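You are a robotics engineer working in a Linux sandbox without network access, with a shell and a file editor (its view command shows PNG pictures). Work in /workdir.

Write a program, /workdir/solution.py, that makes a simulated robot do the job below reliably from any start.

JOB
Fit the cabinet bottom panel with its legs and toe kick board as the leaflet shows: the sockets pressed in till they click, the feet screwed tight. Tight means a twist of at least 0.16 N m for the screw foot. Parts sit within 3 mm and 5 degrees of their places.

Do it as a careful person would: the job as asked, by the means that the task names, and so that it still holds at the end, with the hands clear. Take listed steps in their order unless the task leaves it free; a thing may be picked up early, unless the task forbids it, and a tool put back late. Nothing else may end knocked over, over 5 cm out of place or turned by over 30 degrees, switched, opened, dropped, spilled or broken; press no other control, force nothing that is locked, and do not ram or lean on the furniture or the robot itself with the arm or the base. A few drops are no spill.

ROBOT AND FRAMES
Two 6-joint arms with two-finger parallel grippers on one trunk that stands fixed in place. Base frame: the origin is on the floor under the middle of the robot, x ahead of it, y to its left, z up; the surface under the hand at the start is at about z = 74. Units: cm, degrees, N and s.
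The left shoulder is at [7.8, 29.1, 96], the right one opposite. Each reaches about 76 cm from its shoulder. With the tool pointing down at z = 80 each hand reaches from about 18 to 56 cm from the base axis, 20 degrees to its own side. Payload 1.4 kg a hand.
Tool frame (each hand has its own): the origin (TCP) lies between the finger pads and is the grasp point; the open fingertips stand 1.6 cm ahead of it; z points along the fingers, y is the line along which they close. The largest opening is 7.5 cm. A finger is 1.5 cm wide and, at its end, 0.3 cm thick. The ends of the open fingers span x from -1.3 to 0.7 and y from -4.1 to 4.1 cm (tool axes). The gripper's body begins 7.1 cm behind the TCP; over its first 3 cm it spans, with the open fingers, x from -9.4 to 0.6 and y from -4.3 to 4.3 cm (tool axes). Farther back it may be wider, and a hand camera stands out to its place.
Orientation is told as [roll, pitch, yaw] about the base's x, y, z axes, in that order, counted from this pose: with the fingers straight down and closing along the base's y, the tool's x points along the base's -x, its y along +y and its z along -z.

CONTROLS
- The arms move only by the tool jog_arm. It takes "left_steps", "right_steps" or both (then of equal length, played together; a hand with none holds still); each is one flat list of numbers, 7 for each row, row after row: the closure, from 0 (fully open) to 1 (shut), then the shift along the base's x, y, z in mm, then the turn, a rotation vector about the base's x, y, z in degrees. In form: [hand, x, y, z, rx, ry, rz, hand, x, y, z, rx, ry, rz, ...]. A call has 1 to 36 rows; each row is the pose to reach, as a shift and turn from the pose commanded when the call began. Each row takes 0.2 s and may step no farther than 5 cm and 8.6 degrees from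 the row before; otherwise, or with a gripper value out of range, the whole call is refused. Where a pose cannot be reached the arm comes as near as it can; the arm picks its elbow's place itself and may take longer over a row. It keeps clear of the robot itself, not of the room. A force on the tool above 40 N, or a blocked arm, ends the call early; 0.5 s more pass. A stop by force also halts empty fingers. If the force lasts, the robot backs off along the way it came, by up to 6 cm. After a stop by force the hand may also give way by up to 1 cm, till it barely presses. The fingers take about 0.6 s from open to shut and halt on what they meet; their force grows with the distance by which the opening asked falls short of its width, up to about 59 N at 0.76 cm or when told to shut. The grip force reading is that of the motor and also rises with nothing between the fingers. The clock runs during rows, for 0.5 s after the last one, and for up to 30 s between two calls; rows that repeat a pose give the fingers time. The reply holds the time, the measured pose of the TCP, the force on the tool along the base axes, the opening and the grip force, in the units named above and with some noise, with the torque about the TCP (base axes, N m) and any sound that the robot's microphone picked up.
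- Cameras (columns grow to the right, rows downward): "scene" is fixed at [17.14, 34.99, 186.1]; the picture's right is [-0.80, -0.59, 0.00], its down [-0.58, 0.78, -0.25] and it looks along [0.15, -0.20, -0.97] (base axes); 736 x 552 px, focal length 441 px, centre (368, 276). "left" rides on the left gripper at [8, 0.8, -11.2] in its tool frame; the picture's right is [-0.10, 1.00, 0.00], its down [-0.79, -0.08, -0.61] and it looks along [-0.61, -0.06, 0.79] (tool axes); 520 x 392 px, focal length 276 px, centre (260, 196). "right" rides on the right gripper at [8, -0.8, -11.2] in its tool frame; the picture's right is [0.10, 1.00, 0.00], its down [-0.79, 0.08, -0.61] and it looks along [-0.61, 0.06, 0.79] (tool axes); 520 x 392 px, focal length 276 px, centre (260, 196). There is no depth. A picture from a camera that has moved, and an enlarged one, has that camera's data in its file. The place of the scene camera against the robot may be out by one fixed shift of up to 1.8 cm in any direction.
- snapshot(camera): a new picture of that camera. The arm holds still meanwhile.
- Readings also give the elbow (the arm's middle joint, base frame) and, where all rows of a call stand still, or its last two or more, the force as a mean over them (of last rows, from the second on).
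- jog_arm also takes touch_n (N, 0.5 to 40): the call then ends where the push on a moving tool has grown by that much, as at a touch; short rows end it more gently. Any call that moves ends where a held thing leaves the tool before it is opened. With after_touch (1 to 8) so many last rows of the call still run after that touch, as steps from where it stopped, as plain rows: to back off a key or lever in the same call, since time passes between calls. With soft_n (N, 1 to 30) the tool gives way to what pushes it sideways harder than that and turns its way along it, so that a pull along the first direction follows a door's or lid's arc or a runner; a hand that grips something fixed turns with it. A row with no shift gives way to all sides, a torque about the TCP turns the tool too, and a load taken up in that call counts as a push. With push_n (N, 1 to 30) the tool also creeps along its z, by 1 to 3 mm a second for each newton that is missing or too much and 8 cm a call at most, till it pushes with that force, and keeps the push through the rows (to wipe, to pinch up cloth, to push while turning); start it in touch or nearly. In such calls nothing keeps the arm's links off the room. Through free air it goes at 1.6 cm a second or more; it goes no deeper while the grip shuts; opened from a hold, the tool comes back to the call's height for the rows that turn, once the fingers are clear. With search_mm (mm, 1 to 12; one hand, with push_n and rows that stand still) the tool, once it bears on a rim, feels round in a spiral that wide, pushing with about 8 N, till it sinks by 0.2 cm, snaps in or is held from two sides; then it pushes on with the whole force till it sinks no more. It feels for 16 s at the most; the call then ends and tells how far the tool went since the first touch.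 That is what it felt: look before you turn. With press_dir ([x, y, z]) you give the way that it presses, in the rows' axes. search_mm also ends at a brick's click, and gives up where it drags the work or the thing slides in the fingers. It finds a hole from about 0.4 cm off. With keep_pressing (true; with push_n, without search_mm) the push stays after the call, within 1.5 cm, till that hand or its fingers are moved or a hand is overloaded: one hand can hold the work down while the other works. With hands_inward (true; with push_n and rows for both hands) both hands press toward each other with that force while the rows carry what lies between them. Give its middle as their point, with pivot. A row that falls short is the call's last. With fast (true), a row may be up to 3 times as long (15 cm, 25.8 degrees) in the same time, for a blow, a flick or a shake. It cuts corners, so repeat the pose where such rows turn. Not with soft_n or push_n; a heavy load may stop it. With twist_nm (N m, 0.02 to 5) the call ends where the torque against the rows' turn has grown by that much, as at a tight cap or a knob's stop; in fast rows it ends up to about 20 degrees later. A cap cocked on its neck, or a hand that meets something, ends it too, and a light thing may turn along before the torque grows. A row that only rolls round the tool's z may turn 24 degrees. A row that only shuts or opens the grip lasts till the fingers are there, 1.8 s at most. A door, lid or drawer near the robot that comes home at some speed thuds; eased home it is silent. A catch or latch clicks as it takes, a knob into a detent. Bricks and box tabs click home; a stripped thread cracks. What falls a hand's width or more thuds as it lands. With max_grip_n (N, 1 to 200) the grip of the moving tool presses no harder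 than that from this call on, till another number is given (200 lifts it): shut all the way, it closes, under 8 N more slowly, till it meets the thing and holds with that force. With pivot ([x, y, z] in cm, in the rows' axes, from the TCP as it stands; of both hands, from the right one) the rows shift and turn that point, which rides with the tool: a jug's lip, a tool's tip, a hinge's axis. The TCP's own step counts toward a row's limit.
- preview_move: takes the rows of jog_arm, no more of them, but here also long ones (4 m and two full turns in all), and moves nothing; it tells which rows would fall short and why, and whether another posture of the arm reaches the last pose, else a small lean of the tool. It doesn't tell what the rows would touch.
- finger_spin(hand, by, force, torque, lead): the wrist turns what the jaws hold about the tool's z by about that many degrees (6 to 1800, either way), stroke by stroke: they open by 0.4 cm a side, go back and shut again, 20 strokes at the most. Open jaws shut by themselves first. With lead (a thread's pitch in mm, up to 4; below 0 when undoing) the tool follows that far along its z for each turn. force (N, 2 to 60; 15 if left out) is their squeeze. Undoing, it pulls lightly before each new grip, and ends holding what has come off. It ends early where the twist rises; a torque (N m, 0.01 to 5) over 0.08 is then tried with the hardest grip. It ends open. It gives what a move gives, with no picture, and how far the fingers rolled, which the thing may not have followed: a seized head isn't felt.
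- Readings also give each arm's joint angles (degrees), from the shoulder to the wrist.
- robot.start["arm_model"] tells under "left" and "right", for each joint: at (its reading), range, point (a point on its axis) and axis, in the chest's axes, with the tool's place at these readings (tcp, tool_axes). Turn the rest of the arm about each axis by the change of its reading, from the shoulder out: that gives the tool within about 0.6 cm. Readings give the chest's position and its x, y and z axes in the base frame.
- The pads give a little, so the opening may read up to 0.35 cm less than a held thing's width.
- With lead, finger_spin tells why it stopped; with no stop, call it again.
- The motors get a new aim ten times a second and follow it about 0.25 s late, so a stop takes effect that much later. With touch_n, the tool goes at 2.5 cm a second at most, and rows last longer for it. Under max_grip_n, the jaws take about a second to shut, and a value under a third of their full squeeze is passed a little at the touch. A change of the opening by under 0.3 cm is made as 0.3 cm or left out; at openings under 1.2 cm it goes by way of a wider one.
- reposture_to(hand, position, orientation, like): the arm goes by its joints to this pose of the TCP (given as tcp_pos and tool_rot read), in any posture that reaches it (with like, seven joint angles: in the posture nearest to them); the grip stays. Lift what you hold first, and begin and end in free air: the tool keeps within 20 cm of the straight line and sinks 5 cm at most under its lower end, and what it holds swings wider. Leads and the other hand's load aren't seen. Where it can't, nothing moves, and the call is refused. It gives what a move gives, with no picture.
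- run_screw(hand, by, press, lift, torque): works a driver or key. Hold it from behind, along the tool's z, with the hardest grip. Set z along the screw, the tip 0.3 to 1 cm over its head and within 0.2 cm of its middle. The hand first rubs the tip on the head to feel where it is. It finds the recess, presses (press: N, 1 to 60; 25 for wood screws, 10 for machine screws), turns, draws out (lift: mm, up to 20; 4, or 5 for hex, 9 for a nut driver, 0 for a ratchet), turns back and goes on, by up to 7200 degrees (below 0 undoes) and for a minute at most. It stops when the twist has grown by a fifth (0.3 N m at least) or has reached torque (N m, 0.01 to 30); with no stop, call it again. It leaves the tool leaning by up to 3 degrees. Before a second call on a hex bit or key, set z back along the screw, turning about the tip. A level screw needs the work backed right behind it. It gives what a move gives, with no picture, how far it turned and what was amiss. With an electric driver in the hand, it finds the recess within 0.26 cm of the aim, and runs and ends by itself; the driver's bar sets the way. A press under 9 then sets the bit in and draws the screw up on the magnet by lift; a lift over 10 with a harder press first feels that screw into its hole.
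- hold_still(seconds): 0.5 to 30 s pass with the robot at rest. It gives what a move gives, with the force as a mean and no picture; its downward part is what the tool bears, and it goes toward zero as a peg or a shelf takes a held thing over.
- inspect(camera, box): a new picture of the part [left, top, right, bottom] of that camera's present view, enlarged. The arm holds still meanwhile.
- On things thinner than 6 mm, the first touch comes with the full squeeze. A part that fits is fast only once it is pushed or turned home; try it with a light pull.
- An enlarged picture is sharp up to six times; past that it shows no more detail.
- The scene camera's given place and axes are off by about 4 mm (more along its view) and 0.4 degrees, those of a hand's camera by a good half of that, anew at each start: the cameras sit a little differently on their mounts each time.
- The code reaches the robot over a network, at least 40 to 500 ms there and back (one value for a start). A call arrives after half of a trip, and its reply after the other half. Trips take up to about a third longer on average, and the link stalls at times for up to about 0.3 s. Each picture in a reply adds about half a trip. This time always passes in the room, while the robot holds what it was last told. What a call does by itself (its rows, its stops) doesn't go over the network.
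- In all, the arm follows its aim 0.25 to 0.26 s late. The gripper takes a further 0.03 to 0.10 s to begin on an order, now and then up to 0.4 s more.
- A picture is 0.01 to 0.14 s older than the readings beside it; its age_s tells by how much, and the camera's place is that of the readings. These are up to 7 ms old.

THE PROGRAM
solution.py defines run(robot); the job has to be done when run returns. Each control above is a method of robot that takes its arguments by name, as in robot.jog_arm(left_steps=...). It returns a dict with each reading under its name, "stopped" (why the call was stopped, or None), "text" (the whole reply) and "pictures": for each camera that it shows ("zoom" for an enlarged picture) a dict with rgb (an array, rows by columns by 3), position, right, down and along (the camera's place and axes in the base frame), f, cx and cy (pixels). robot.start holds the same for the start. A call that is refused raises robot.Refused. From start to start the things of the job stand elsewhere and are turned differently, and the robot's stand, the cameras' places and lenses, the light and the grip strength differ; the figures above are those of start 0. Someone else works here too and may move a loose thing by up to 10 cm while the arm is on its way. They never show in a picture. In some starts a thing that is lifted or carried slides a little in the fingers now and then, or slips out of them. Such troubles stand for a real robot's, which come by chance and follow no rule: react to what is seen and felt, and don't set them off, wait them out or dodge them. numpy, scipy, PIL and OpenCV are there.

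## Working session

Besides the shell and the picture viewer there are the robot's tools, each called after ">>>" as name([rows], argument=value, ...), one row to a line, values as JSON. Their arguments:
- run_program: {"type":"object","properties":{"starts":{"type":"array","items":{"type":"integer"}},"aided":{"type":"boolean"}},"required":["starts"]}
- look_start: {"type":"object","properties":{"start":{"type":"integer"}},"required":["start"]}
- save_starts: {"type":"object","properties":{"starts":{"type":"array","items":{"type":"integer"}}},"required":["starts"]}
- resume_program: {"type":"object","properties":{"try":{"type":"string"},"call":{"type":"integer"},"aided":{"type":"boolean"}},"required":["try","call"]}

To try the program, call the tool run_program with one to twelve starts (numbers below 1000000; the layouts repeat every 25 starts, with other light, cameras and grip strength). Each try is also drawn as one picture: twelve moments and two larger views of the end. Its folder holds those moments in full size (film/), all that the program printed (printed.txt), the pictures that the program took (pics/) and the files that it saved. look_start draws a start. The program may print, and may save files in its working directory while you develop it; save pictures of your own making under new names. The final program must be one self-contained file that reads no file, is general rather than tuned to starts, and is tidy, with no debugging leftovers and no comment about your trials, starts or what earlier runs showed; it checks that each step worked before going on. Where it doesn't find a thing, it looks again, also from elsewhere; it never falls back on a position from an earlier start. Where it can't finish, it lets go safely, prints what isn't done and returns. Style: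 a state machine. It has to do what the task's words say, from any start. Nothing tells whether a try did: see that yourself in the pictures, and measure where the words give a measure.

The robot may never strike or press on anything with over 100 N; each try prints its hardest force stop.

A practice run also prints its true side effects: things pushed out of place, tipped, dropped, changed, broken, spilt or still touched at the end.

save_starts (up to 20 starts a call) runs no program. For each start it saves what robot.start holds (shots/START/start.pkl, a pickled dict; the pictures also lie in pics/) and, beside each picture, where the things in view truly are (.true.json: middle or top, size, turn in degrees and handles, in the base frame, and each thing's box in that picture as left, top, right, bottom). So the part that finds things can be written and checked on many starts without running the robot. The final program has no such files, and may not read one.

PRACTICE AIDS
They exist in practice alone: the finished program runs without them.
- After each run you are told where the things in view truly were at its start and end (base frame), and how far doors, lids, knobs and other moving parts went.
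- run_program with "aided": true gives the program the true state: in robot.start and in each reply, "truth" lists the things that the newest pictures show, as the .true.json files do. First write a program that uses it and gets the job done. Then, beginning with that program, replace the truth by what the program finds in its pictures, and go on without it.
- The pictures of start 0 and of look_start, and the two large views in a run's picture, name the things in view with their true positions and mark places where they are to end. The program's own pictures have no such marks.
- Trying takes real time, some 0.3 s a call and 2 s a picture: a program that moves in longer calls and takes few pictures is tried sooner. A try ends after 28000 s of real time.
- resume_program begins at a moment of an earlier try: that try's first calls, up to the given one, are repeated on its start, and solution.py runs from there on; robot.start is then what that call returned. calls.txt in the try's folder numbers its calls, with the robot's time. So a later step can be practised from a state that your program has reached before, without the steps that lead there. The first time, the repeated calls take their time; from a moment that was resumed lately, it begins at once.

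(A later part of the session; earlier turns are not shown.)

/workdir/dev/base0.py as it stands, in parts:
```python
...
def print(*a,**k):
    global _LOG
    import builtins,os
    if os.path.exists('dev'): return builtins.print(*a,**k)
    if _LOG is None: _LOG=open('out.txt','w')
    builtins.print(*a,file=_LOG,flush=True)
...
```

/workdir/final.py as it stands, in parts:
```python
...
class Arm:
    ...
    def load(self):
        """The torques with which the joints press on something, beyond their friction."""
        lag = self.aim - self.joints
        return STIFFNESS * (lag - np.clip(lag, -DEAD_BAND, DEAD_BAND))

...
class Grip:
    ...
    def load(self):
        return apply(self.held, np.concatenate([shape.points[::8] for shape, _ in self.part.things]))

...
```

>>> run_program(starts=[410,411,415,416,418,404,405,407,417,419,420,423])

```text
start 410: the program ran to its end; ended at 1553 s after 717 calls; force stops 0; side effects: none; picture: runs/049_start410/film.png
truly, at the start (base frame, cm): plinth leg middle [41.8, -42.7, 77.8], turned -9.0 degrees; plinth leg middle [69.6, -23.7, 77.8], turned 1.0 degrees; plinth leg middle [61.5, 6.4, 77.8], turned 38.0 degrees; plinth leg middle [61.0, -1.4, 77.8], turned 155.0 degrees; kick clip middle [40.2, 54.4, 74.8], turned 154.0 degrees; kick clip middle [30.0, 36.1, 74.8], turned 169.0 degrees; toe kick board middle [51.7, -30.1, 79.4], turned 0.0 degrees; leg socket middle [42.1, 30.4, 75.8], turned 175.0 degrees; screw foot middle [62.4, -11.8, 75.6], turned 85.0 degrees; leg socket middle [50.8, 32.5, 76.6], turned -95.0 degrees; screw foot middle [28.1, 6.6, 75.6], turned 5.0 degrees; leg socket middle [59.5, 40.4, 76.6], turned -95.0 degrees; screw foot middle [39.8, -11.9, 75.8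], turned -85.0 degrees; leg socket middle [55.2, 54.1, 75.8], turned 5.0 degrees; screw foot middle [40.5, -19.9, 75.8], turned -85.0 degrees; leg holder middle [44.0, -15.5, 74.9], turned -85.0 degrees
truly, at the end (base frame, cm): plinth leg middle [51.7, -0.6, 80.6], turned -2.0 degrees; plinth leg middle [39.9, 20.5, 80.6], turned 90.0 degrees; plinth leg middle [51.7, 20.3, 80.6], turned 0.0 degrees; plinth leg middle [39.8, -0.6, 80.6], turned 178.0 degrees; kick clip middle [38.7, 20.4, 79.2], turned -88.0 degrees; kick clip middle [38.6, -0.6, 79.2], turned -89.0 degrees; toe kick board middle [35.2, 9.9, 80.6], turned -90.0 degrees; leg socket middle [51.7, -0.6, 76.6], turned 90.0 degrees; screw foot middle [51.7, -0.6, 84.5], turned 89.0 degrees; leg socket middle [51.7, 20.4, 76.6], turned -90.0 degrees; screw foot middle [51.7, 20.3, 84.5], turned 35.0 degrees; leg socket middle [39.9, 20.4, 76.6], turned -90.0 degrees; screw foot middle [39.9, 20.5, 84.5], turned -78.0 degrees; leg socket middle [39.9, -0.6, 76.6], turned -90.0 degrees; screw foot middle [39.8, -0.6, 84.5], turned -83.0 degrees
All parts are fitted.

start 411: the program ran to its end; ended at 1443 s after 747 calls; force stops 0; side effects: none; picture: runs/049_start411/film.png
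truly, at the start (base frame, cm): plinth leg middle [23.4, 15.3, 77.8], turned 44.0 degrees; plinth leg middle [32.5, -27.6, 77.8], turned 160.0 degrees; plinth leg middle [60.5, 3.6, 77.8], turned 18.0 degrees; plinth leg middle [59.3, -7.1, 77.8], turned 149.0 degrees; kick clip middle [30.1, 60.0, 74.8], turned 67.0 degrees; kick clip middle [43.2, 62.5, 74.8], turned -85.0 degrees; toe kick board middle [44.1, -21.0, 79.4], turned -2.0 degrees; leg socket middle [30.4, 48.4, 75.8], turned -106.0 degrees; screw foot middle [20.4, -2.0, 75.6], turned -121.0 degrees; leg socket middle [40.9, 41.6, 76.6], turned -87.0 degrees; screw foot middle [23.3, -11.6, 75.6], turned 17.0 degrees; leg socket middle [31.8, 40.0, 75.8], turned 18.0 degrees; screw foot middle [36.1, -2.2, 75.8], turned -90.0 degrees; leg socket middle [67.1, 40.0, 75.8], turned 161.0 degrees; screw foot middle [36.1, -10.2, 75.8], turned -90.0 degrees; cabinet bottom panel middle [39.9, 20.0, 74.9], turned -90.0 degrees
truly, at the end (base frame, cm): plinth leg middle [46.6, 30.3, 80.6], turned 89.0 degrees; plinth leg middle [34.7, 9.4, 80.6], turned 180.0 degrees; plinth leg middle [34.8, 30.4, 80.6], turned 90.0 degrees; plinth leg middle [46.5, 9.3, 80.6], turned 178.0 degrees; kick clip middle [33.6, 9.4, 79.2], turned -90.0 degrees; kick clip middle [33.7, 30.4, 79.2], turned -90.0 degrees; toe kick board middle [30.3, 20.0, 80.6], turned -90.0 degrees; leg socket middle [34.9, 30.4, 76.6], turned -90.0 degrees; screw foot middle [34.7, 9.4, 84.5], turned -60.0 degrees; leg socket middle [46.7, 30.3, 76.6], turned -90.0 degrees; screw foot middle [34.8, 30.4, 84.5], turned 100.0 degrees; leg socket middle [46.5, 9.3, 76.6], turned 90.0 degrees; screw foot middle [46.6, 30.3, 84.5], turned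 -84.0 degrees; leg socket middle [34.7, 9.4, 76.6], turned 90.0 degrees; screw foot middle [46.5, 9.3, 84.5], turned -40.0 degrees
All parts are fitted.

start 415: the program ran to its end; ended at 1540 s after 681 calls; force stops 0; side effects: none; picture: runs/049_start415/film.png
truly, at the start (base frame, cm): plinth leg middle [46.5, -7.9, 78.0], turned -95.0 degrees; plinth leg middle [34.5, -32.3, 77.8], turned -177.0 degrees; plinth leg middle [61.1, 14.2, 77.8], turned -85.0 degrees; plinth leg middle [67.4, -21.5, 77.8], turned 17.0 degrees; kick clip middle [36.5, 47.1, 74.8], turned -100.0 degrees; kick clip middle [32.6, 35.8, 74.8], turned -112.0 degrees; toe kick board middle [43.3, -25.0, 79.4], turned 1.0 degrees; leg socket middle [44.7, 56.4, 75.8], turned 167.0 degrees; screw foot middle [28.8, 1.7, 75.6], turned -159.0 degrees; leg socket middle [29.5, 24.5, 75.8], turned -84.0 degrees; screw foot middle [30.3, -14.6, 75.8], turned -95.0 degrees; leg socket middle [62.1, 56.6, 75.8], turned -83.0 degrees; screw foot middle [64.1, 3.8, 75.6], turned 135.0 degrees; leg socket middle [64.0, 23.7, 75.8], turned 26.0 degrees; screw foot middle [38.1, -15.2, 75.8], turned -95.0 degrees; leg holder middle [42.3, -11.6, 74.9], turned -95.0 degrees
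truly, at the end (base frame, cm): plinth leg middle [51.2, 25.4, 80.6], turned -89.0 degrees; plinth leg middle [39.4, 25.3, 80.6], turned 180.0 degrees; plinth leg middle [51.3, 4.4, 80.6], turned -91.0 degrees; plinth leg middle [39.5, 4.3, 80.6], turned 90.0 degrees; kick clip middle [38.3, 4.3, 79.2], turned -90.0 degrees; kick clip middle [38.2, 25.3, 79.2], turned -89.0 degrees; toe kick board middle [34.8, 14.8, 80.6], turned -90.0 degrees; leg socket middle [51.2, 25.4, 76.6], turned 90.0 degrees; screw foot middle [51.2, 25.4, 84.5], turned -66.0 degrees; leg socket middle [51.3, 4.4, 76.6], turned -90.0 degrees; screw foot middle [39.4, 25.3, 84.5], turned -96.0 degrees; leg socket middle [39.5, 4.3, 76.6], turned -90.0 degrees; screw foot middle [39.5, 4.3, 84.5], turned 135.0 degrees; leg socket middle [39.4, 25.3, 76.6], turned 90.0 degrees; screw foot middle [51.3, 4.4, 84.5], turned -96.0 degrees
All parts are fitted.

start 416: the program ran to its end; ended at 1392 s after 682 calls; force stops 0; side effects: none; picture: runs/049_start416/film.png
truly, at the start (base frame, cm): plinth leg middle [50.4, -9.4, 78.0], turned -89.0 degrees; plinth leg middle [33.8, -33.8, 77.8], turned 58.0 degrees; plinth leg middle [61.1, 2.2, 77.8], turned -163.0 degrees; plinth leg middle [65.4, -10.8, 77.8], turned -96.0 degrees; kick clip middle [32.5, 50.4, 74.8], turned 113.0 degrees; kick clip middle [32.8, 38.2, 74.8], turned -62.0 degrees; toe kick board middle [43.7, -25.5, 79.4], turned 2.0 degrees; leg socket middle [63.8, 24.9, 75.8], turned -106.0 degrees; screw foot middle [60.9, 9.6, 75.6], turned -143.0 degrees; leg socket middle [45.9, 42.2, 76.6], turned -80.0 degrees; leg socket middle [63.0, 38.8, 75.8], turned 146.0 degrees; screw foot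 middle [26.8, 7.6, 75.6], turned 88.0 degrees; leg socket middle [53.8, 43.5, 76.6], turned -80.0 degrees; screw foot middle [42.7, -17.5, 75.8], turned -89.0 degrees; cabinet bottom panel middle [44.9, 15.0, 74.9], turned -90.0 degrees; board holder middle [43.8, -26.5, 75.2], turned -178.0 degrees
truly, at the end (base frame, cm): plinth leg middle [51.7, 25.4, 80.6], turned -90.0 degrees; plinth leg middle [51.5, 4.5, 80.6], turned -1.0 degrees; plinth leg middle [39.9, 25.6, 80.6], turned 178.0 degrees; plinth leg middle [39.6, 4.6, 80.6], turned -91.0 degrees; kick clip middle [38.4, 4.6, 79.2], turned -90.0 degrees; kick clip middle [38.6, 25.6, 79.2], turned -89.0 degrees; toe kick board middle [35.1, 15.1, 80.6], turned -91.0 degrees; leg socket middle [39.7, 4.6, 76.6], turned -91.0 degrees; screw foot middle [39.6, 4.6, 84.5], turned -84.0 degrees; leg socket middle [51.7, 25.4, 76.6], turned -91.0 degrees; screw foot middle [51.7, 25.4, 84.5], turned -170.0 degrees; leg socket middle [39.9, 25.6, 76.6], turned 89.0 degrees; screw foot middle [51.5, 4.5, 84.5], turned 176.0 degrees; leg socket middle [51.5, 4.5, 76.6], turned -91.0 degrees; screw foot middle [39.9, 25.6, 84.5], turned -93.0 degrees
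All parts are fitted.

start 418: the program ran to its end; ended at 1336 s after 665 calls; force stops 0; side effects: none; picture: runs/049_start418/film.png
truly, at the start (base frame, cm): plinth leg middle [48.9, -17.2, 78.0], turned -90.0 degrees; plinth leg middle [48.8, -48.0, 77.8], turned 84.0 degrees; plinth leg middle [73.0, -16.6, 77.8], turned 50.0 degrees; plinth leg middle [65.1, -24.9, 77.8], turned 34.0 degrees; kick clip middle [44.6, 46.3, 74.8], turned -110.0 degrees; kick clip middle [29.8, 12.8, 74.8], turned -176.0 degrees; toe kick board middle [42.1, -35.1, 79.4], turned -10.0 degrees; leg socket middle [64.6, 38.2, 75.8], turned 108.0 degrees; screw foot middle [28.7, -18.3, 75.6], turned -71.0 degrees; leg socket middle [37.1, 29.2, 75.8], turned 157.0 degrees; screw foot middle [64.4, -16.0, 75.6], turned 159.0 degrees; leg socket middle [35.1, 37.4, 75.8], turned 93.0 degrees; screw foot middle [27.1, -3.3, 75.6], turned 121.0 degrees; leg socket middle [55.1, 49.8, 75.8], turned 38.0 degrees; screw foot middle [41.1, -25.2, 75.8], turned -90.0 degrees; leg holder middle [45.0, -21.2, 74.9], turned -90.0 degrees
truly, at the end (base frame, cm): plinth leg middle [51.4, -5.9, 80.6], turned -90.0 degrees; plinth leg middle [51.5, 15.1, 80.6], turned 88.0 degrees; plinth leg middle [39.5, -5.8, 80.6], turned 90.0 degrees; plinth leg middle [39.8, 15.2, 80.6], turned 88.0 degrees; kick clip middle [38.6, 15.3, 79.2], turned -90.0 degrees; kick clip middle [38.3, -5.7, 79.2], turned -92.0 degrees; toe kick board middle [35.0, 4.8, 80.6], turned -91.0 degrees; leg socket middle [39.6, -5.8, 76.6], turned 89.0 degrees; screw foot middle [51.4, -5.9, 84.5], turned 18.0 degrees; leg socket middle [39.7, 15.2, 76.6], turned 89.0 degrees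; screw foot middle [39.8, 15.2, 84.5], turned -171.0 degrees; leg socket middle [51.5, 15.1, 76.6], turned 89.0 degrees; screw foot middle [51.5, 15.1, 84.5], turned -144.0 degrees; leg socket middle [51.4, -5.8, 76.6], turned -91.0 degrees; screw foot middle [39.5, -5.8, 84.5], turned -92.0 degrees
All parts are fitted.

start 404: the program ran to its end; ended at 1455 s after 728 calls; force stops 0; side effects: none; picture: runs/049_start404/film.png
truly, at the start (base frame, cm): plinth leg middle [55.9, 8.9, 77.8], turned 35.0 degrees; plinth leg middle [57.6, 15.2, 77.8], turned -169.0 degrees; plinth leg middle [56.6, 2.7, 77.8], turned -109.0 degrees; plinth leg middle [22.6, 12.5, 77.8], turned 62.0 degrees; kick clip middle [30.3, 53.0, 74.8], turned -49.0 degrees; kick clip middle [33.1, 44.2, 74.8], turned -135.0 degrees; toe kick board middle [38.7, -24.8, 79.4], turned 5.0 degrees; leg socket middle [23.8, 37.1, 75.8], turned -114.0 degrees; screw foot middle [29.9, -4.9, 75.8], turned -89.0 degrees; leg socket middle [58.8, 63.1, 75.8], turned -79.0 degrees; screw foot middle [23.1, -10.5, 75.6], turned 96.0 degrees; leg socket middle [36.5, 65.6, 75.8], turned -95.0 degrees; screw foot middle [58.3, -11.6, 75.6], turned -7.0 degrees; leg socket middle [56.7, 28.7, 75.8], turned -75.0 degrees; screw foot middle [37.9, -12.7, 75.8], turned -89.0 degrees; leg holder middle [41.7, -8.6, 74.9], turned -89.0 degrees
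truly, at the end (base frame, cm): plinth leg middle [35.0, 30.5, 80.6], turned 0.0 degrees; plinth leg middle [46.8, 9.5, 80.6], turned 179.0 degrees; plinth leg middle [35.0, 9.5, 80.6], turned 180.0 degrees; plinth leg middle [46.8, 30.5, 80.6], turned 90.0 degrees; kick clip middle [33.8, 30.5, 79.2], turned -89.0 degrees; kick clip middle [33.7, 9.5, 79.2], turned -90.0 degrees; toe kick board middle [30.4, 20.1, 80.6], turned -90.0 degrees; leg socket middle [35.1, 30.5, 76.6], turned 90.0 degrees; screw foot middle [46.8, 30.5, 84.5], turned -59.0 degrees; leg socket middle [35.0, 9.5, 76.6], turned -90.0 degrees; screw foot middle [46.8, 9.5, 84.5], turned 127.0 degrees; leg socket middle [46.9, 30.5, 76.6], turned -90.0 degrees; screw foot middle [35.0, 9.5, 84.5], turned -8.0 degrees; leg socket middle [46.8, 9.5, 76.6], turned -90.0 degrees; screw foot middle [35.0, 30.5, 84.5], turned -92.0 degrees
All parts are fitted.

start 405: the program ran to its end; ended at 1693 s after 815 calls; force stops 0; side effects: none; picture: runs/049_start405/film.png
truly, at the start (base frame, cm): plinth leg middle [52.8, -46.0, 77.8], turned 118.0 degrees; plinth leg middle [66.1, -24.5, 77.8], turned 84.0 degrees; plinth leg middle [34.5, -23.5, 77.8], turned -106.0 degrees; plinth leg middle [69.1, -6.7, 77.8], turned 157.0 degrees; kick clip middle [67.7, 19.6, 74.8], turned 139.0 degrees; kick clip middle [34.8, 12.7, 74.8], turned -23.0 degrees; toe kick board middle [58.0, -53.4, 79.4], turned 8.0 degrees; leg socket middle [50.6, 21.2, 76.6], turned -92.0 degrees; screw foot middle [32.5, -29.4, 75.6], turned -4.0 degrees; leg socket middle [50.2, 12.6, 76.6], turned -92.0 degrees; screw foot middle [38.3, -40.2, 75.8], turned -90.0 degrees; leg socket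 middle [38.9, 24.4, 75.8], turned 95.0 degrees; screw foot middle [34.1, -16.9, 75.6], turned -83.0 degrees; leg socket middle [68.2, 0.5, 75.8], turned 1.0 degrees; screw foot middle [71.2, -38.0, 75.6], turned 88.0 degrees; leg holder middle [50.0, -36.2, 74.9], turned -90.0 degrees
truly, at the end (base frame, cm): plinth leg middle [56.3, -20.2, 80.6], turned -179.0 degrees; plinth leg middle [44.5, 0.7, 80.6], turned 90.0 degrees; plinth leg middle [56.3, 0.8, 80.6], turned -89.0 degrees; plinth leg middle [44.5, -20.2, 80.6], turned -180.0 degrees; kick clip middle [43.3, -20.2, 79.2], turned -90.0 degrees; kick clip middle [43.2, 0.8, 79.2], turned -90.0 degrees; toe kick board middle [39.8, -9.7, 80.6], turned -90.0 degrees; leg socket middle [44.5, 0.7, 76.6], turned -90.0 degrees; screw foot middle [44.5, 0.7, 84.5], turned -28.0 degrees; leg socket middle [56.3, 0.8, 76.6], turned -90.0 degrees; screw foot middle [56.3, -20.2, 84.5], turned -59.0 degrees; leg socket middle [56.3, -20.3, 76.6], turned -90.0 degrees; screw foot middle [56.3, 0.8, 84.5], turned -21.0 degrees; leg socket middle [44.5, -20.2, 76.6], turned -90.0 degrees; screw foot middle [44.5, -20.2, 84.5], turned 116.0 degrees
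All parts are fitted.

start 407: the program ran to its end; ended at 2967 s after 1598 calls; force stops 2, the hardest at 40 N; side effects: none; picture: runs/049_start407/film.png
truly, at the start (base frame, cm): plinth leg middle [39.6, -25.3, 75.5], turned 93.0 degrees; plinth leg middle [57.2, 8.3, 77.8], turned -27.0 degrees; plinth leg middle [59.4, -25.0, 75.5], turned 45.0 degrees; plinth leg middle [58.1, -4.7, 77.8], turned -142.0 degrees; kick clip middle [22.5, 41.8, 74.8], turned -1.0 degrees; kick clip middle [29.6, 33.7, 74.8], turned -170.0 degrees; toe kick board middle [38.9, -31.8, 79.4], turned 0.0 degrees; leg socket middle [43.0, 55.4, 75.8], turned 126.0 degrees; screw foot middle [24.3, -12.9, 75.7], turned -62.0 degrees; leg socket middle [64.0, 44.3, 75.8], turned -112.0 degrees; screw foot middle [41.9, -42.4, 75.6], turned -111.0 degrees; leg socket middle [58.4, 35.8, 75.8], turned -50.0 degrees; screw foot middle [36.1, -12.2, 75.8], turned -90.0 degrees; leg socket middle [23.7, 19.7, 75.8], turned -136.0 degrees; screw foot middle [36.1, -20.2, 75.8], turned -90.0 degrees; leg holder middle [40.0, -16.2, 74.9], turned -90.0 degrees
truly, at the end (base frame, cm): plinth leg middle [35.2, -0.6, 80.6], turned 90.0 degrees; plinth leg middle [46.8, 20.6, 80.6], turned 0.0 degrees; plinth leg middle [35.0, 20.5, 80.6], turned -90.0 degrees; plinth leg middle [47.0, -0.4, 80.6], turned 180.0 degrees; kick clip middle [33.9, -0.7, 79.2], turned -87.0 degrees; kick clip middle [33.7, 20.4, 79.2], turned -86.0 degrees; toe kick board middle [30.4, 9.7, 80.6], turned -90.0 degrees; leg socket middle [46.8, 20.6, 76.6], turned 90.0 degrees; screw foot middle [46.8, 20.6, 84.5], turned -26.0 degrees; leg socket middle [35.2, -0.5, 76.6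], turned 90.0 degrees; screw foot middle [35.2, -0.6, 84.5], turned -112.0 degrees; leg socket middle [35.0, 20.5, 76.6], turned -90.0 degrees; screw foot middle [35.0, 20.5, 84.5], turned -81.0 degrees; leg socket middle [47.0, -0.4, 76.6], turned -90.0 degrees; screw foot middle [47.0, -0.4, 84.5], turned 0.0 degrees
All parts are fitted.

start 417: the program ran to its end; ended at 1505 s after 769 calls; force stops 1, the hardest at 40 N; side effects: none; picture: runs/049_start417/film.png
truly, at the start (base frame, cm): plinth leg middle [56.9, 13.2, 77.8], turned 76.0 degrees; plinth leg middle [21.0, -24.3, 77.8], turned 119.0 degrees; plinth leg middle [51.0, -12.2, 78.0], turned -90.0 degrees; plinth leg middle [61.9, -10.8, 77.8], turned -95.0 degrees; kick clip middle [30.7, 38.1, 74.8], turned -91.0 degrees; kick clip middle [31.6, 31.0, 74.8], turned 55.0 degrees; toe kick board middle [42.6, -31.1, 79.4], turned -9.0 degrees; leg socket middle [33.2, 53.8, 75.8], turned -179.0 degrees; screw foot middle [23.6, 6.5, 75.6], turned 112.0 degrees; leg socket middle [22.8, 38.5, 75.8], turned -88.0 degrees; screw foot middle [23.0, -9.9, 75.6], turned -93.0 degrees; leg socket middle [59.9, 27.0, 75.8], turned -59.0 degrees; screw foot middle [55.5, -22.0, 75.7], turned 77.0 degrees; leg socket middle [50.3, 54.2, 75.8], turned -177.0 degrees; screw foot middle [36.1, -20.2, 75.8], turned -90.0 degrees; cabinet bottom panel middle [39.9, 10.0, 74.9], turned -90.0 degrees
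truly, at the end (base frame, cm): plinth leg middle [46.5, 20.4, 80.6], turned 90.0 degrees; plinth leg middle [35.0, -0.8, 80.6], turned -91.0 degrees; plinth leg middle [46.8, -0.6, 80.6], turned -90.0 degrees; plinth leg middle [34.6, 20.2, 80.6], turned -90.0 degrees; kick clip middle [33.4, 20.2, 79.2], turned -89.0 degrees; kick clip middle [33.8, -0.8, 79.2], turned -90.0 degrees; toe kick board middle [30.3, 9.6, 80.6], turned -89.0 degrees; leg socket middle [46.4, 20.4, 76.6], turned 91.0 degrees; screw foot middle [46.5, 20.4, 84.5], turned 142.0 degrees; leg socket middle [35.0, -0.8, 76.6], turned 91.0 degrees; screw foot middle [35.0, -0.8, 84.5], turned -19.0 degrees; leg socket middle [34.6, 20.2, 76.6], turned -89.0 degrees; screw foot middle [46.8, -0.6, 84.5], turned 115.0 degrees; leg socket middle [46.8, -0.6, 76.6], turned 91.0 degrees; screw foot middle [34.6, 20.2, 84.5], turned -87.0 degrees
All parts are fitted.

start 419: the program ran to its end; ended at 1516 s after 734 calls; force stops 0; side effects: none; picture: runs/049_start419/film.png
truly, at the start (base frame, cm): plinth leg middle [61.3, 22.3, 77.8], turned 115.0 degrees; plinth leg middle [22.2, 13.1, 77.8], turned -134.0 degrees; plinth leg middle [58.7, 32.9, 77.8], turned 94.0 degrees; plinth leg middle [62.4, 14.9, 77.8], turned 176.0 degrees; kick clip middle [27.8, 64.4, 74.8], turned -10.0 degrees; kick clip middle [33.0, 51.7, 74.8], turned -45.0 degrees; toe kick board middle [38.0, -23.8, 78.8], turned -179.0 degrees; leg socket middle [39.2, 70.6, 75.8], turned -66.0 degrees; screw foot middle [67.3, 4.3, 75.6], turned 161.0 degrees; leg socket middle [42.2, 50.9, 76.6], turned -90.0 degrees; screw foot middle [23.4, -3.4, 75.6], turned -77.0 degrees; leg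 socket middle [60.2, 59.8, 75.8], turned 93.0 degrees; screw foot middle [52.5, -14.2, 75.6], turned -112.0 degrees; leg socket middle [55.2, 72.7, 75.8], turned 142.0 degrees; screw foot middle [36.1, -0.2, 75.8], turned -90.0 degrees; board holder middle [40.0, -11.5, 75.2], turned -180.0 degrees
truly, at the end (base frame, cm): plinth leg middle [46.1, 19.6, 80.6], turned 88.0 degrees; plinth leg middle [34.3, 20.0, 80.6], turned 177.0 degrees; plinth leg middle [46.9, 40.5, 80.6], turned 88.0 degrees; kick clip middle [33.8, 40.9, 79.2], turned -93.0 degrees; kick clip middle [33.2, 20.0, 79.2], turned -92.0 degrees; toe kick board middle [30.2, 30.6, 80.6], turned -91.0 degrees; leg socket middle [46.1, 19.6, 76.6], turned -92.0 degrees; screw foot middle [35.1, 40.9, 84.5], turned -141.0 degrees; leg socket middle [46.8, 40.6, 76.6], turned -92.0 degrees; screw foot middle [34.3, 20.0, 84.5], turned -64.0 degrees; leg socket middle [35.0, 40.9, 76.6], turned 88.0 degrees; screw foot middle [46.1, 19.6, 84.5], turned -113.0 degrees; leg socket middle [34.3, 20.0, 76.6], turned 88.0 degrees; screw foot middle [46.9, 40.5, 84.5], turned -84.0 degrees
All parts are fitted.

start 420: the program ran to its end; ended at 4028 s after 2357 calls; force stops 0; side effects: none; picture: runs/049_start420/film.png
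truly, at the start (base frame, cm): plinth leg middle [62.9, 24.8, 77.8], turned -176.0 degrees; plinth leg middle [61.4, 7.8, 77.8], turned -134.0 degrees; plinth leg middle [52.4, -15.2, 77.8], turned -80.0 degrees; plinth leg middle [66.8, -4.8, 77.8], turned 106.0 degrees; kick clip middle [31.2, 44.3, 74.8], turned 157.0 degrees; kick clip middle [34.2, 58.0, 74.8], turned 58.0 degrees; toe kick board middle [45.0, -24.6, 79.4], turned -16.0 degrees; leg socket middle [29.2, 31.3, 75.8], turned 95.0 degrees; screw foot middle [28.2, -1.3, 75.6], turned 132.0 degrees; leg socket middle [62.9, 15.4, 75.8], turned 173.0 degrees; screw foot middle [28.0, -14.4, 75.6], turned 109.0 degrees; leg socket middle [44.9, 65.0, 75.8], turned 1.0 degrees; screw foot middle [29.5, 12.8, 75.6], turned 96.0 degrees; leg socket middle [66.9, 54.5, 75.8], turned -80.0 degrees; screw foot middle [42.6, -9.8, 75.8], turned -89.0 degrees; cabinet bottom panel middle [44.9, 20.0, 74.9], turned -90.0 degrees
truly, at the end (base frame, cm): plinth leg middle [51.2, 29.4, 80.6], turned -178.0 degrees; plinth leg middle [39.4, 28.9, 80.6], turned -88.0 degrees; plinth leg middle [51.9, 8.4, 80.6], turned 2.0 degrees; plinth leg middle [47.9, 11.7, 78.0], turned 124.0 degrees; kick clip middle [46.9, 12.3, 77.5], turned 128.0 degrees; kick clip middle [39.0, 27.9, 79.2], turned -23.0 degrees; toe kick board middle [35.1, 18.2, 80.6], turned -88.0 degrees; leg socket middle [51.2, 29.3, 76.6], turned 92.0 degrees; screw foot middle [51.2, 29.4, 84.5], turned -164.0 degrees; leg socket middle [39.4, 28.9, 76.6], turned -88.0 degrees; screw foot middle [39.4, 28.9, 84.5], turned 122.0 degrees; leg socket middle [52.0, 8.4, 76.6], turned -88.0 degrees; screw foot middle [51.9, 8.4, 84.5], turned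 159.0 degrees; leg socket middle [44.4, 9.4, 78.0], turned -58.0 degrees; screw foot middle [51.1, 13.9, 78.1], turned -55.0 degrees
Not done: board
Gave up: the board does not stay in its place

start 423: the program ran to its end; ended at 1412 s after 702 calls; force stops 0; side effects: none; picture: runs/049_start423/film.png
truly, at the start (base frame, cm): plinth leg middle [61.7, -3.4, 77.8], turned 84.0 degrees; plinth leg middle [55.3, 14.6, 77.8], turned 43.0 degrees; plinth leg middle [61.3, -22.5, 77.8], turned -90.0 degrees; plinth leg middle [55.1, -3.9, 77.8], turned 17.0 degrees; kick clip middle [24.8, 41.8, 74.8], turned 150.0 degrees; kick clip middle [36.8, 55.2, 74.8], turned 108.0 degrees; toe kick board middle [39.8, -28.1, 79.4], turned -3.0 degrees; leg socket middle [33.6, 34.3, 75.8], turned -111.0 degrees; screw foot middle [36.9, -43.9, 75.6], turned -18.0 degrees; leg socket middle [24.4, 15.3, 75.8], turned -98.0 degrees; screw foot middle [22.9, 0.2, 75.6], turned -31.0 degrees; leg socket middle [60.5, 43.3, 75.8], turned 173.0 degrees; screw foot middle [60.5, -13.1, 75.6], turned -169.0 degrees; leg socket middle [59.4, 27.2, 75.8], turned 40.0 degrees; screw foot middle [36.1, -20.2, 75.8], turned -90.0 degrees; socket holder middle [46.0, 37.0, 74.9], turned -90.0 degrees
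truly, at the end (base frame, cm): plinth leg middle [35.1, -0.6, 80.6], turned 90.0 degrees; plinth leg middle [46.8, 20.4, 80.6], turned 0.0 degrees; plinth leg middle [35.0, 20.4, 80.6], turned -2.0 degrees; plinth leg middle [46.8, -0.6, 80.6], turned -1.0 degrees; kick clip middle [33.7, 20.4, 79.2], turned -89.0 degrees; kick clip middle [33.8, -0.6, 79.2], turned -89.0 degrees; toe kick board middle [30.4, 9.8, 80.6], turned -90.0 degrees; leg socket middle [46.8, 20.4, 76.6], turned -90.0 degrees; screw foot middle [35.0, 20.4, 84.5], turned -9.0 degrees; leg socket middle [46.8, -0.6, 76.6], turned -90.0 degrees; screw foot middle [46.8, -0.6, 84.5], turned -91.0 degrees; leg socket middle [35.0, -0.6, 76.6], turned 90.0 degrees; screw foot middle [35.1, -0.6, 84.5], turned -169.0 degrees; leg socket middle [35.0, 20.4, 76.6], turned 90.0 degrees; screw foot middle [46.8, 20.4, 84.5], turned -89.0 degrees
All parts are fitted.
```

```bash
cd /workdir; ls runs/049_start420 | head; ls runs/049_start420/film runs/049_start420/pics | head -30; ls runs/049_start420/pics | wc -l; head -5 runs/049_start420/calls.txt | cut -c1-250; grep -n -i "stop" runs/049_start407/calls.txt | head -20 | cut -c1-200
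```

```text
calls.txt
film
film.png
pics
printed.txt
solution.py
runs/049_start420/film:
00_0s.png
01_75s.png
02_182s.png
03_368s.png
04_702s.png
05_965s.png
06_1466s.png
07_2001s.png
08_2592s.png
09_3029s.png
10_3535s.png
11_4028s.png

runs/049_start420/pics:
000_left.json
000_left.png
000_right.json
000_right.png
000_scene.json
000_scene.png
003_scene.json
003_scene.png
004_zoom.json
004_zoom.png
007_left.json
007_left.png
009_left.json
009_left.png
012_left.json
664
1 2.1 s reposture_to
2 4.3 s reposture_to
3 4.7 s snapshot
4 5.1 s inspect
5 9.7 s jog_arm
```

View /workdir/runs/049_start420/film.png

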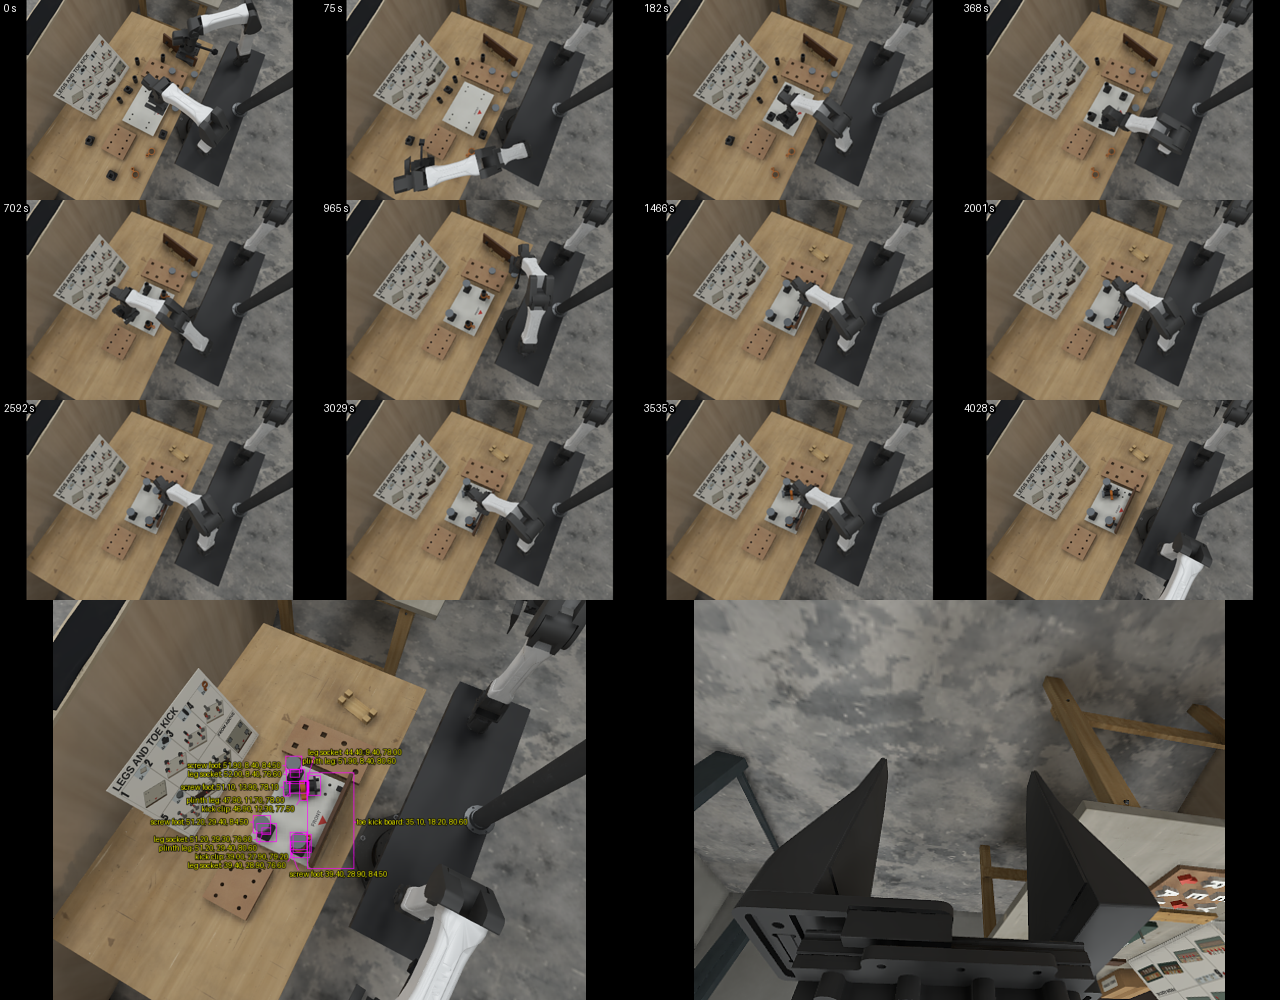

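View /workdir/runs/049_start407/film.png

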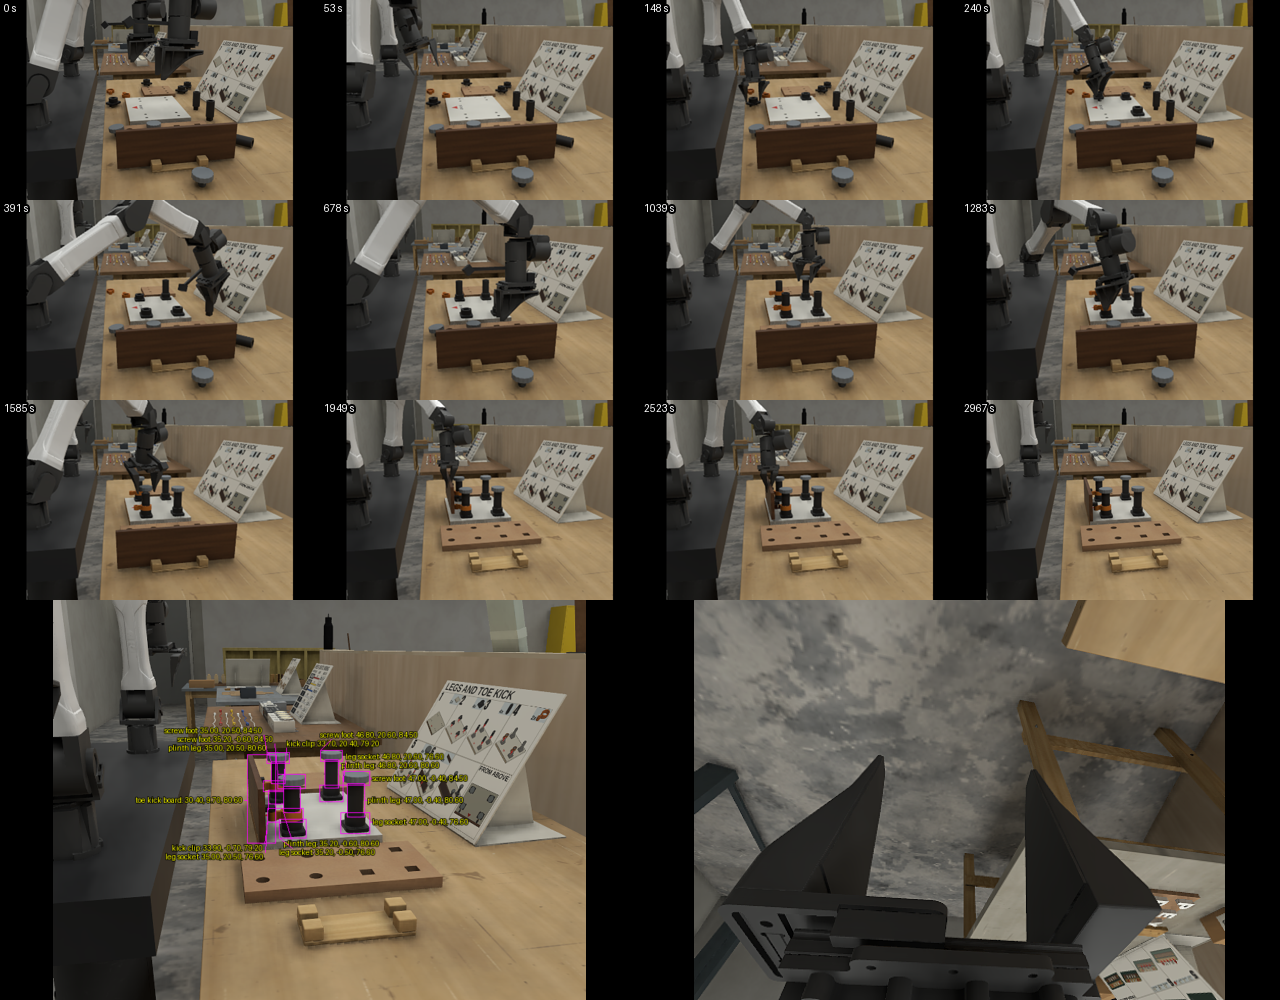

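```bash
cd /workdir; python - <<'EOF'
import glob,re
for s in (420,407):
    d=f'runs/049_start{s}'
    t={int(l.split()[0]):float(l.split()[1]) for l in open(d+'/calls.txt')}
    fs=sorted(glob.glob(d+'/pics/*.png'),key=lambda f:int(f.split('/')[-1].split('_')[0]))
    print(s,len(fs)); print(' '.join('%s@%d'%(f.split('/')[-1][:-4],t.get(int(f.split('/')[-1].split('_')[0]),0)) for f in fs if t.get(int(f.split('/')[-1].split('_')[0]),0)>(1200 if s==420 else 1600)))
EOF
cat runs/049_start407/pics/003_scene.json; cat runs/049_start420/pics/003_scene.json; cat tmp/mont.py
```

```text
420 332
611_right@1310 615_right@1321 618_right@1327 620_right@1335 628_right@1354 631_left@1361 710_right@1488 712_right@1494 723_right@1508 726_left@1513 732_zoom@1521 736_zoom@1529 754_zoom@1554 758_zoom@1562 775_zoom@1588 779_zoom@1595 800_zoom@1626 804_zoom@1631 822_zoom@1661 833_zoom@1676 836_left@1682 841_zoom@1690 845_zoom@1700 863_zoom@1724 870_zoom@1736 873_left@1739 878_zoom@1747 882_zoom@1753 899_zoom@1778 906_zoom@1791 909_left@1796 914_zoom@1803 919_zoom@1809 936_zoom@1834 940_zoom@1840 957_zoom@1868 966_zoom@1880 969_left@1887 974_zoom@1894 979_zoom@1902 996_zoom@1929 1007_zoom@1943 1010_left@1948 1015_zoom@1960 1019_zoom@1965 1036_zoom@1988 1044_zoom@2001 1047_left@2005 1052_zoom@2013 1056_zoom@2018 1072_zoom@2042 1079_zoom@2052 1082_left@2057 1087_zoom@2065 1091_zoom@2071 1108_zoom@2099 1113_zoom@2108 1130_zoom@2133 1134_zoom@2139 1151_zoom@2167 1152_zoom@2169 1169_zoom@2194 1171_left@2196 1177_zoom@2205 1182_zoom@2212 1198_zoom@2238 1205_zoom@2247 1208_left@2252 1213_zoom@2258 1217_zoom@2265 1234_zoom@2296 1238_zoom@2302 1256_zoom@2326 1261_zoom@2338 1277_zoom@2361 1287_zoom@2375 1289_left@2377 1295_zoom@2385 1299_zoom@2390 1315_zoom@2420 1328_zoom@2439 1332_left@2445 1337_zoom@2452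 1341_zoom@2462 1357_zoom@2484 1374_zoom@2508 1376_left@2512 1382_zoom@2526 1386_zoom@2532 1402_zoom@2554 1409_zoom@2563 1413_left@2569 1418_zoom@2581 1422_zoom@2586 1438_zoom@2608 1446_zoom@2618 1448_left@2622 1454_zoom@2634 1458_zoom@2640 1474_zoom@2662 1487_zoom@2680 1490_left@2688 1495_zoom@2697 1500_zoom@2706 1516_zoom@2729 1522_zoom@2737 1525_left@2741 1530_zoom@2747 1534_zoom@2753 1550_zoom@2779 1562_zoom@2796 1564_left@2799 1570_zoom@2807 1574_zoom@2816 1591_zoom@2844 1609_zoom@2872 1612_left@2878 1617_zoom@2885 1621_zoom@2890 1637_zoom@2912 1647_zoom@2932 1649_left@2934 1655_zoom@2945 1659_zoom@2951 1675_zoom@2974 1682_zoom@2983 1686_left@2988 1691_zoom@2998 1695_zoom@3005 1711_zoom@3027 1719_zoom@3039 1721_left@3041 1727_zoom@3052 1731_zoom@3060 1747_zoom@3082 1765_zoom@3112 1768_left@3116 1773_zoom@3123 1777_zoom@3128 1794_zoom@3152 1803_zoom@3170 1806_left@3174 1811_zoom@3181 1815_zoom@3187 1831_zoom@3209 1838_zoom@3222 1841_left@3228 1846_zoom@3237 1850_zoom@3244 1866_zoom@3266 1875_zoom@3278 1878_left@3283 1883_zoom@3293 1887_zoom@3298 1904_zoom@3322 1914_zoom@3336 1916_left@3341 1922_zoom@3351 1926_zoom@3356 1942_zoom@3379 1953_zoom@3399 1956_left@3404 1961_zoom@3414 1965_zoom@3420 1981_zoom@3441 1992_zoom@3458 1995_left@3465 2000_zoom@3472 2005_zoom@3480 2021_zoom@3502 2027_zoom@3517 2029_left@3518 2035_zoom@3526 2039_zoom@3532 2055_zoom@3554 2068_zoom@3577 2071_left@3580 2076_zoom@3588 2080_zoom@3594 2096_zoom@3616 2102_zoom@3627 2105_left@3633 2110_zoom@3643 2114_zoom@3649 2131_zoom@3672 2140_zoom@3686 2143_left@3693 2148_zoom@3700 2152_zoom@3706 2168_zoom@3728 2180_zoom@3751 2182_left@3754 2188_zoom@3765 2192_zoom@3771 2208_zoom@3793 2217_zoom@3810 2220_left@3815 2225_zoom@3821 2229_zoom@3827 2246_zoom@3855 2256_zoom@3871 2258_left@3874 2264_zoom@3882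 2268_zoom@3888 2284_zoom@3913 2291_zoom@3924 2294_left@3928 2299_zoom@3936 2303_zoom@3941 2319_zoom@3964 2325_zoom@3978 2328_left@3984 2333_zoom@3992 2337_zoom@3997 2353_zoom@4020
407 256
699_right@1615 703_right@1626 705_right@1630 708_right@1638 716_right@1656 718_right@1660 792_right@1786 794_right@1787 805_right@1802 808_right@1806 814_zoom@1814 818_zoom@1821 838_zoom@1850 849_zoom@1868 852_left@1871 857_zoom@1877 861_zoom@1883 878_zoom@1907 882_zoom@1915 900_zoom@1940 907_zoom@1949 910_left@1955 915_zoom@1961 919_zoom@1967 936_zoom@1991 943_zoom@2002 946_left@2008 951_zoom@2014 955_zoom@2019 973_zoom@2045 977_zoom@2050 994_zoom@2077 1003_zoom@2089 1006_left@2093 1011_zoom@2101 1015_zoom@2106 1032_zoom@2132 1042_zoom@2145 1045_left@2149 1050_zoom@2158 1054_zoom@2163 1071_zoom@2189 1084_zoom@2207 1087_left@2213 1092_zoom@2219 1096_zoom@2227 1113_zoom@2250 1123_zoom@2266 1126_left@2269 1131_zoom@2279 1135_zoom@2286 1152_zoom@2308 1159_zoom@2320 1162_left@2323 1167_zoom@2330 1171_zoom@2337 1188_zoom@2362 1196_zoom@2373 1199_left@2378 1204_zoom@2385 1208_zoom@2395 1225_zoom@2418 1234_zoom@2432 1237_left@2435 1242_zoom@2442 1246_zoom@2452 1263_zoom@2474 1270_zoom@2483 1274_left@2489 1279_zoom@2499 1283_zoom@2507 1300_zoom@2529 1309_zoom@2543 1312_left@2546 1317_zoom@2556 1321_zoom@2563 1338_zoom@2585 1345_zoom@2596 1348_left@2599 1353_zoom@2606 1357_zoom@2613 1375_zoom@2640 1384_zoom@2654 1387_left@2657 1392_zoom@2664 1396_zoom@2673 1413_zoom@2696 1422_zoom@2710 1425_left@2713 1430_zoom@2720 1434_zoom@2730 1451_zoom@2751 1461_zoom@2763 1464_left@2768 1469_zoom@2777 1473_zoom@2783 1490_zoom@2806 1499_zoom@2819 1502_left@2824 1507_zoom@2835 1511_zoom@2839 1527_zoom@2860 1536_zoom@2874 1539_left@2878 1544_zoom@2886 1548_zoom@2894 1566_zoom@2917 1573_zoom@2928 1576_left@2932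 1581_zoom@2939 1585_zoom@2949
{"position": [23.92, -88.33, 107.22], "right": [0.9825, -0.1861, 0.0], "down": [-0.0511, -0.2697, -0.9616], "along": [0.1789, 0.9448, -0.2745], "f": 715.9, "cx": 368.0, "cy": 276.0, "age_s": 0.112}{"position": [26.1, 44.77, 181.46], "right": [-0.8909, -0.4542, 0.0], "down": [-0.4308, 0.845, -0.317], "along": [0.144, -0.2824, -0.9484], "f": 472.0, "cx": 368.0, "cy": 276.0, "age_s": 0.074}import sys,cv2,numpy as np
def mont(files,out,cols=2,scale=1.0,labels=None):
    ims=[cv2.imread(f) if isinstance(f,str) else f for f in files]
    ims=[cv2.resize(i,None,fx=scale,fy=scale,interpolation=cv2.INTER_AREA if scale<1 else cv2.INTER_CUBIC) for i in ims]
    h=max(i.shape[0] for i in ims);w=max(i.shape[1] for i in ims)
    rows=(len(ims)+cols-1)//cols
    M=np.zeros((rows*h,cols*w,3),np.uint8)
    for k,i in enumerate(ims):
        i=i.copy()
        l=labels[k] if labels else (files[k][-30:] if isinstance(files[k],str) else str(k))
        cv2.putText(i,l,(3,14),0,0.45,(0,255,255),1)
        M[k//cols*h:k//cols*h+i.shape[0],k%cols*w:k%cols*w+i.shape[1]]=i
    cv2.imwrite(out,M)
if __name__=='__main__':
    mont(sys.argv[4:],sys.argv[1],int(sys.argv[2]),float(sys.argv[3]))
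```

```bash
cd /workdir; python - <<'EOF'
import glob,json,re
seen={}
for f in glob.glob('runs/*/pics/000_scene.json')+glob.glob('shots/*/pics/*scene.json'):
    s=int(re.search(r'(?:start|shots/)(\d+)',f).group(1)); d=json.load(open(f)); seen[s]=d
print(len(seen))
for s,d in sorted(seen.items()):
    if d['along'][2]>-0.85: print(s,d['position'],d['along'],d['f'])
import numpy as np
print(np.percentile([d['along'][2] for d in seen.values()],[0,25,50,75,90,100]))
EOF
P=runs/049_start420/pics; python tmp/mont.py tmp/a.png 4 0.5 $P/732_zoom.png $P/736_zoom.png $P/754_zoom.png $P/758_zoom.png $P/804_zoom.png $P/822_zoom.png $P/833_zoom.png $P/870_zoom.png $P/906_zoom.png $P/966_zoom.png $P/1007_zoom.png $P/1044_zoom.png $P/1079_zoom.png $P/1169_zoom.png $P/1205_zoom.png $P/1287_zoom.png; P=runs/049_start407/pics; python tmp/mont.py tmp/b.png 3 0.55 $P/814_zoom.png $P/818_zoom.png $P/838_zoom.png $P/849_zoom.png $P/907_zoom.png $P/943_zoom.png
```

```text
123
6 [25.91, -55.55, 168.02] [0.2677, 0.5377, -0.7995] 640.4
7 [-4.01, -68.29, 192.23] [0.3414, 0.523, -0.781] 699.4
10 [-1.81, -99.87, 225.04] [0.2677, 0.5465, -0.7935] 758.3
26 [25.77, -76.73, 145.18] [0.1153, 0.7298, -0.6739] 673.5
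30 [8.07, 43.78, 161.67] [0.4193, -0.5891, -0.6907] 723.1
31 [-8.32, 107.53, 219.71] [0.3254, -0.5592, -0.7625] 758.3
33 [-34.9, -90.93, 193.55] [0.4632, 0.6048, -0.6478] 758.3
107 [23.05, -76.54, 140.25] [0.1826, 0.7657, -0.6167] 541.6
108 [-3.72, -31.28, 170.21] [0.4412, 0.3955, -0.8055] 669.2
129 [6.84, -41.23, 177.33] [0.2781, 0.5414, -0.7934] 595.4
162 [-0.96, 84.96, 195.57] [0.319, -0.4798, -0.8173] 707.0
205 [11.57, -116.78, 159.2] [0.3307, 0.7453, -0.5789] 758.3
216 [7.2, -48.1, 165.82] [0.3007, 0.48, -0.8241] 662.9
305 [-0.76, -138.61, 194.21] [0.3308, 0.6924, -0.6412] 758.3
319 [-17.23, 159.0, 187.99] [0.3129, -0.7364, -0.5998] 758.3
321 [-27.18, -80.54, 219.52] [0.4257, 0.4966, -0.7564] 758.3
327 [-31.16, -81.54, 206.67] [0.4731, 0.5043, -0.7224] 758.3
407 [23.92, -88.33, 107.22] [0.1789, 0.9448, -0.2745] 715.9
416 [-8.48, -57.82, 196.87] [0.3412, 0.4214, -0.8403] 758.3
[-0.9906  -0.96955 -0.9586  -0.92995 -0.79342 -0.2745 ]
```

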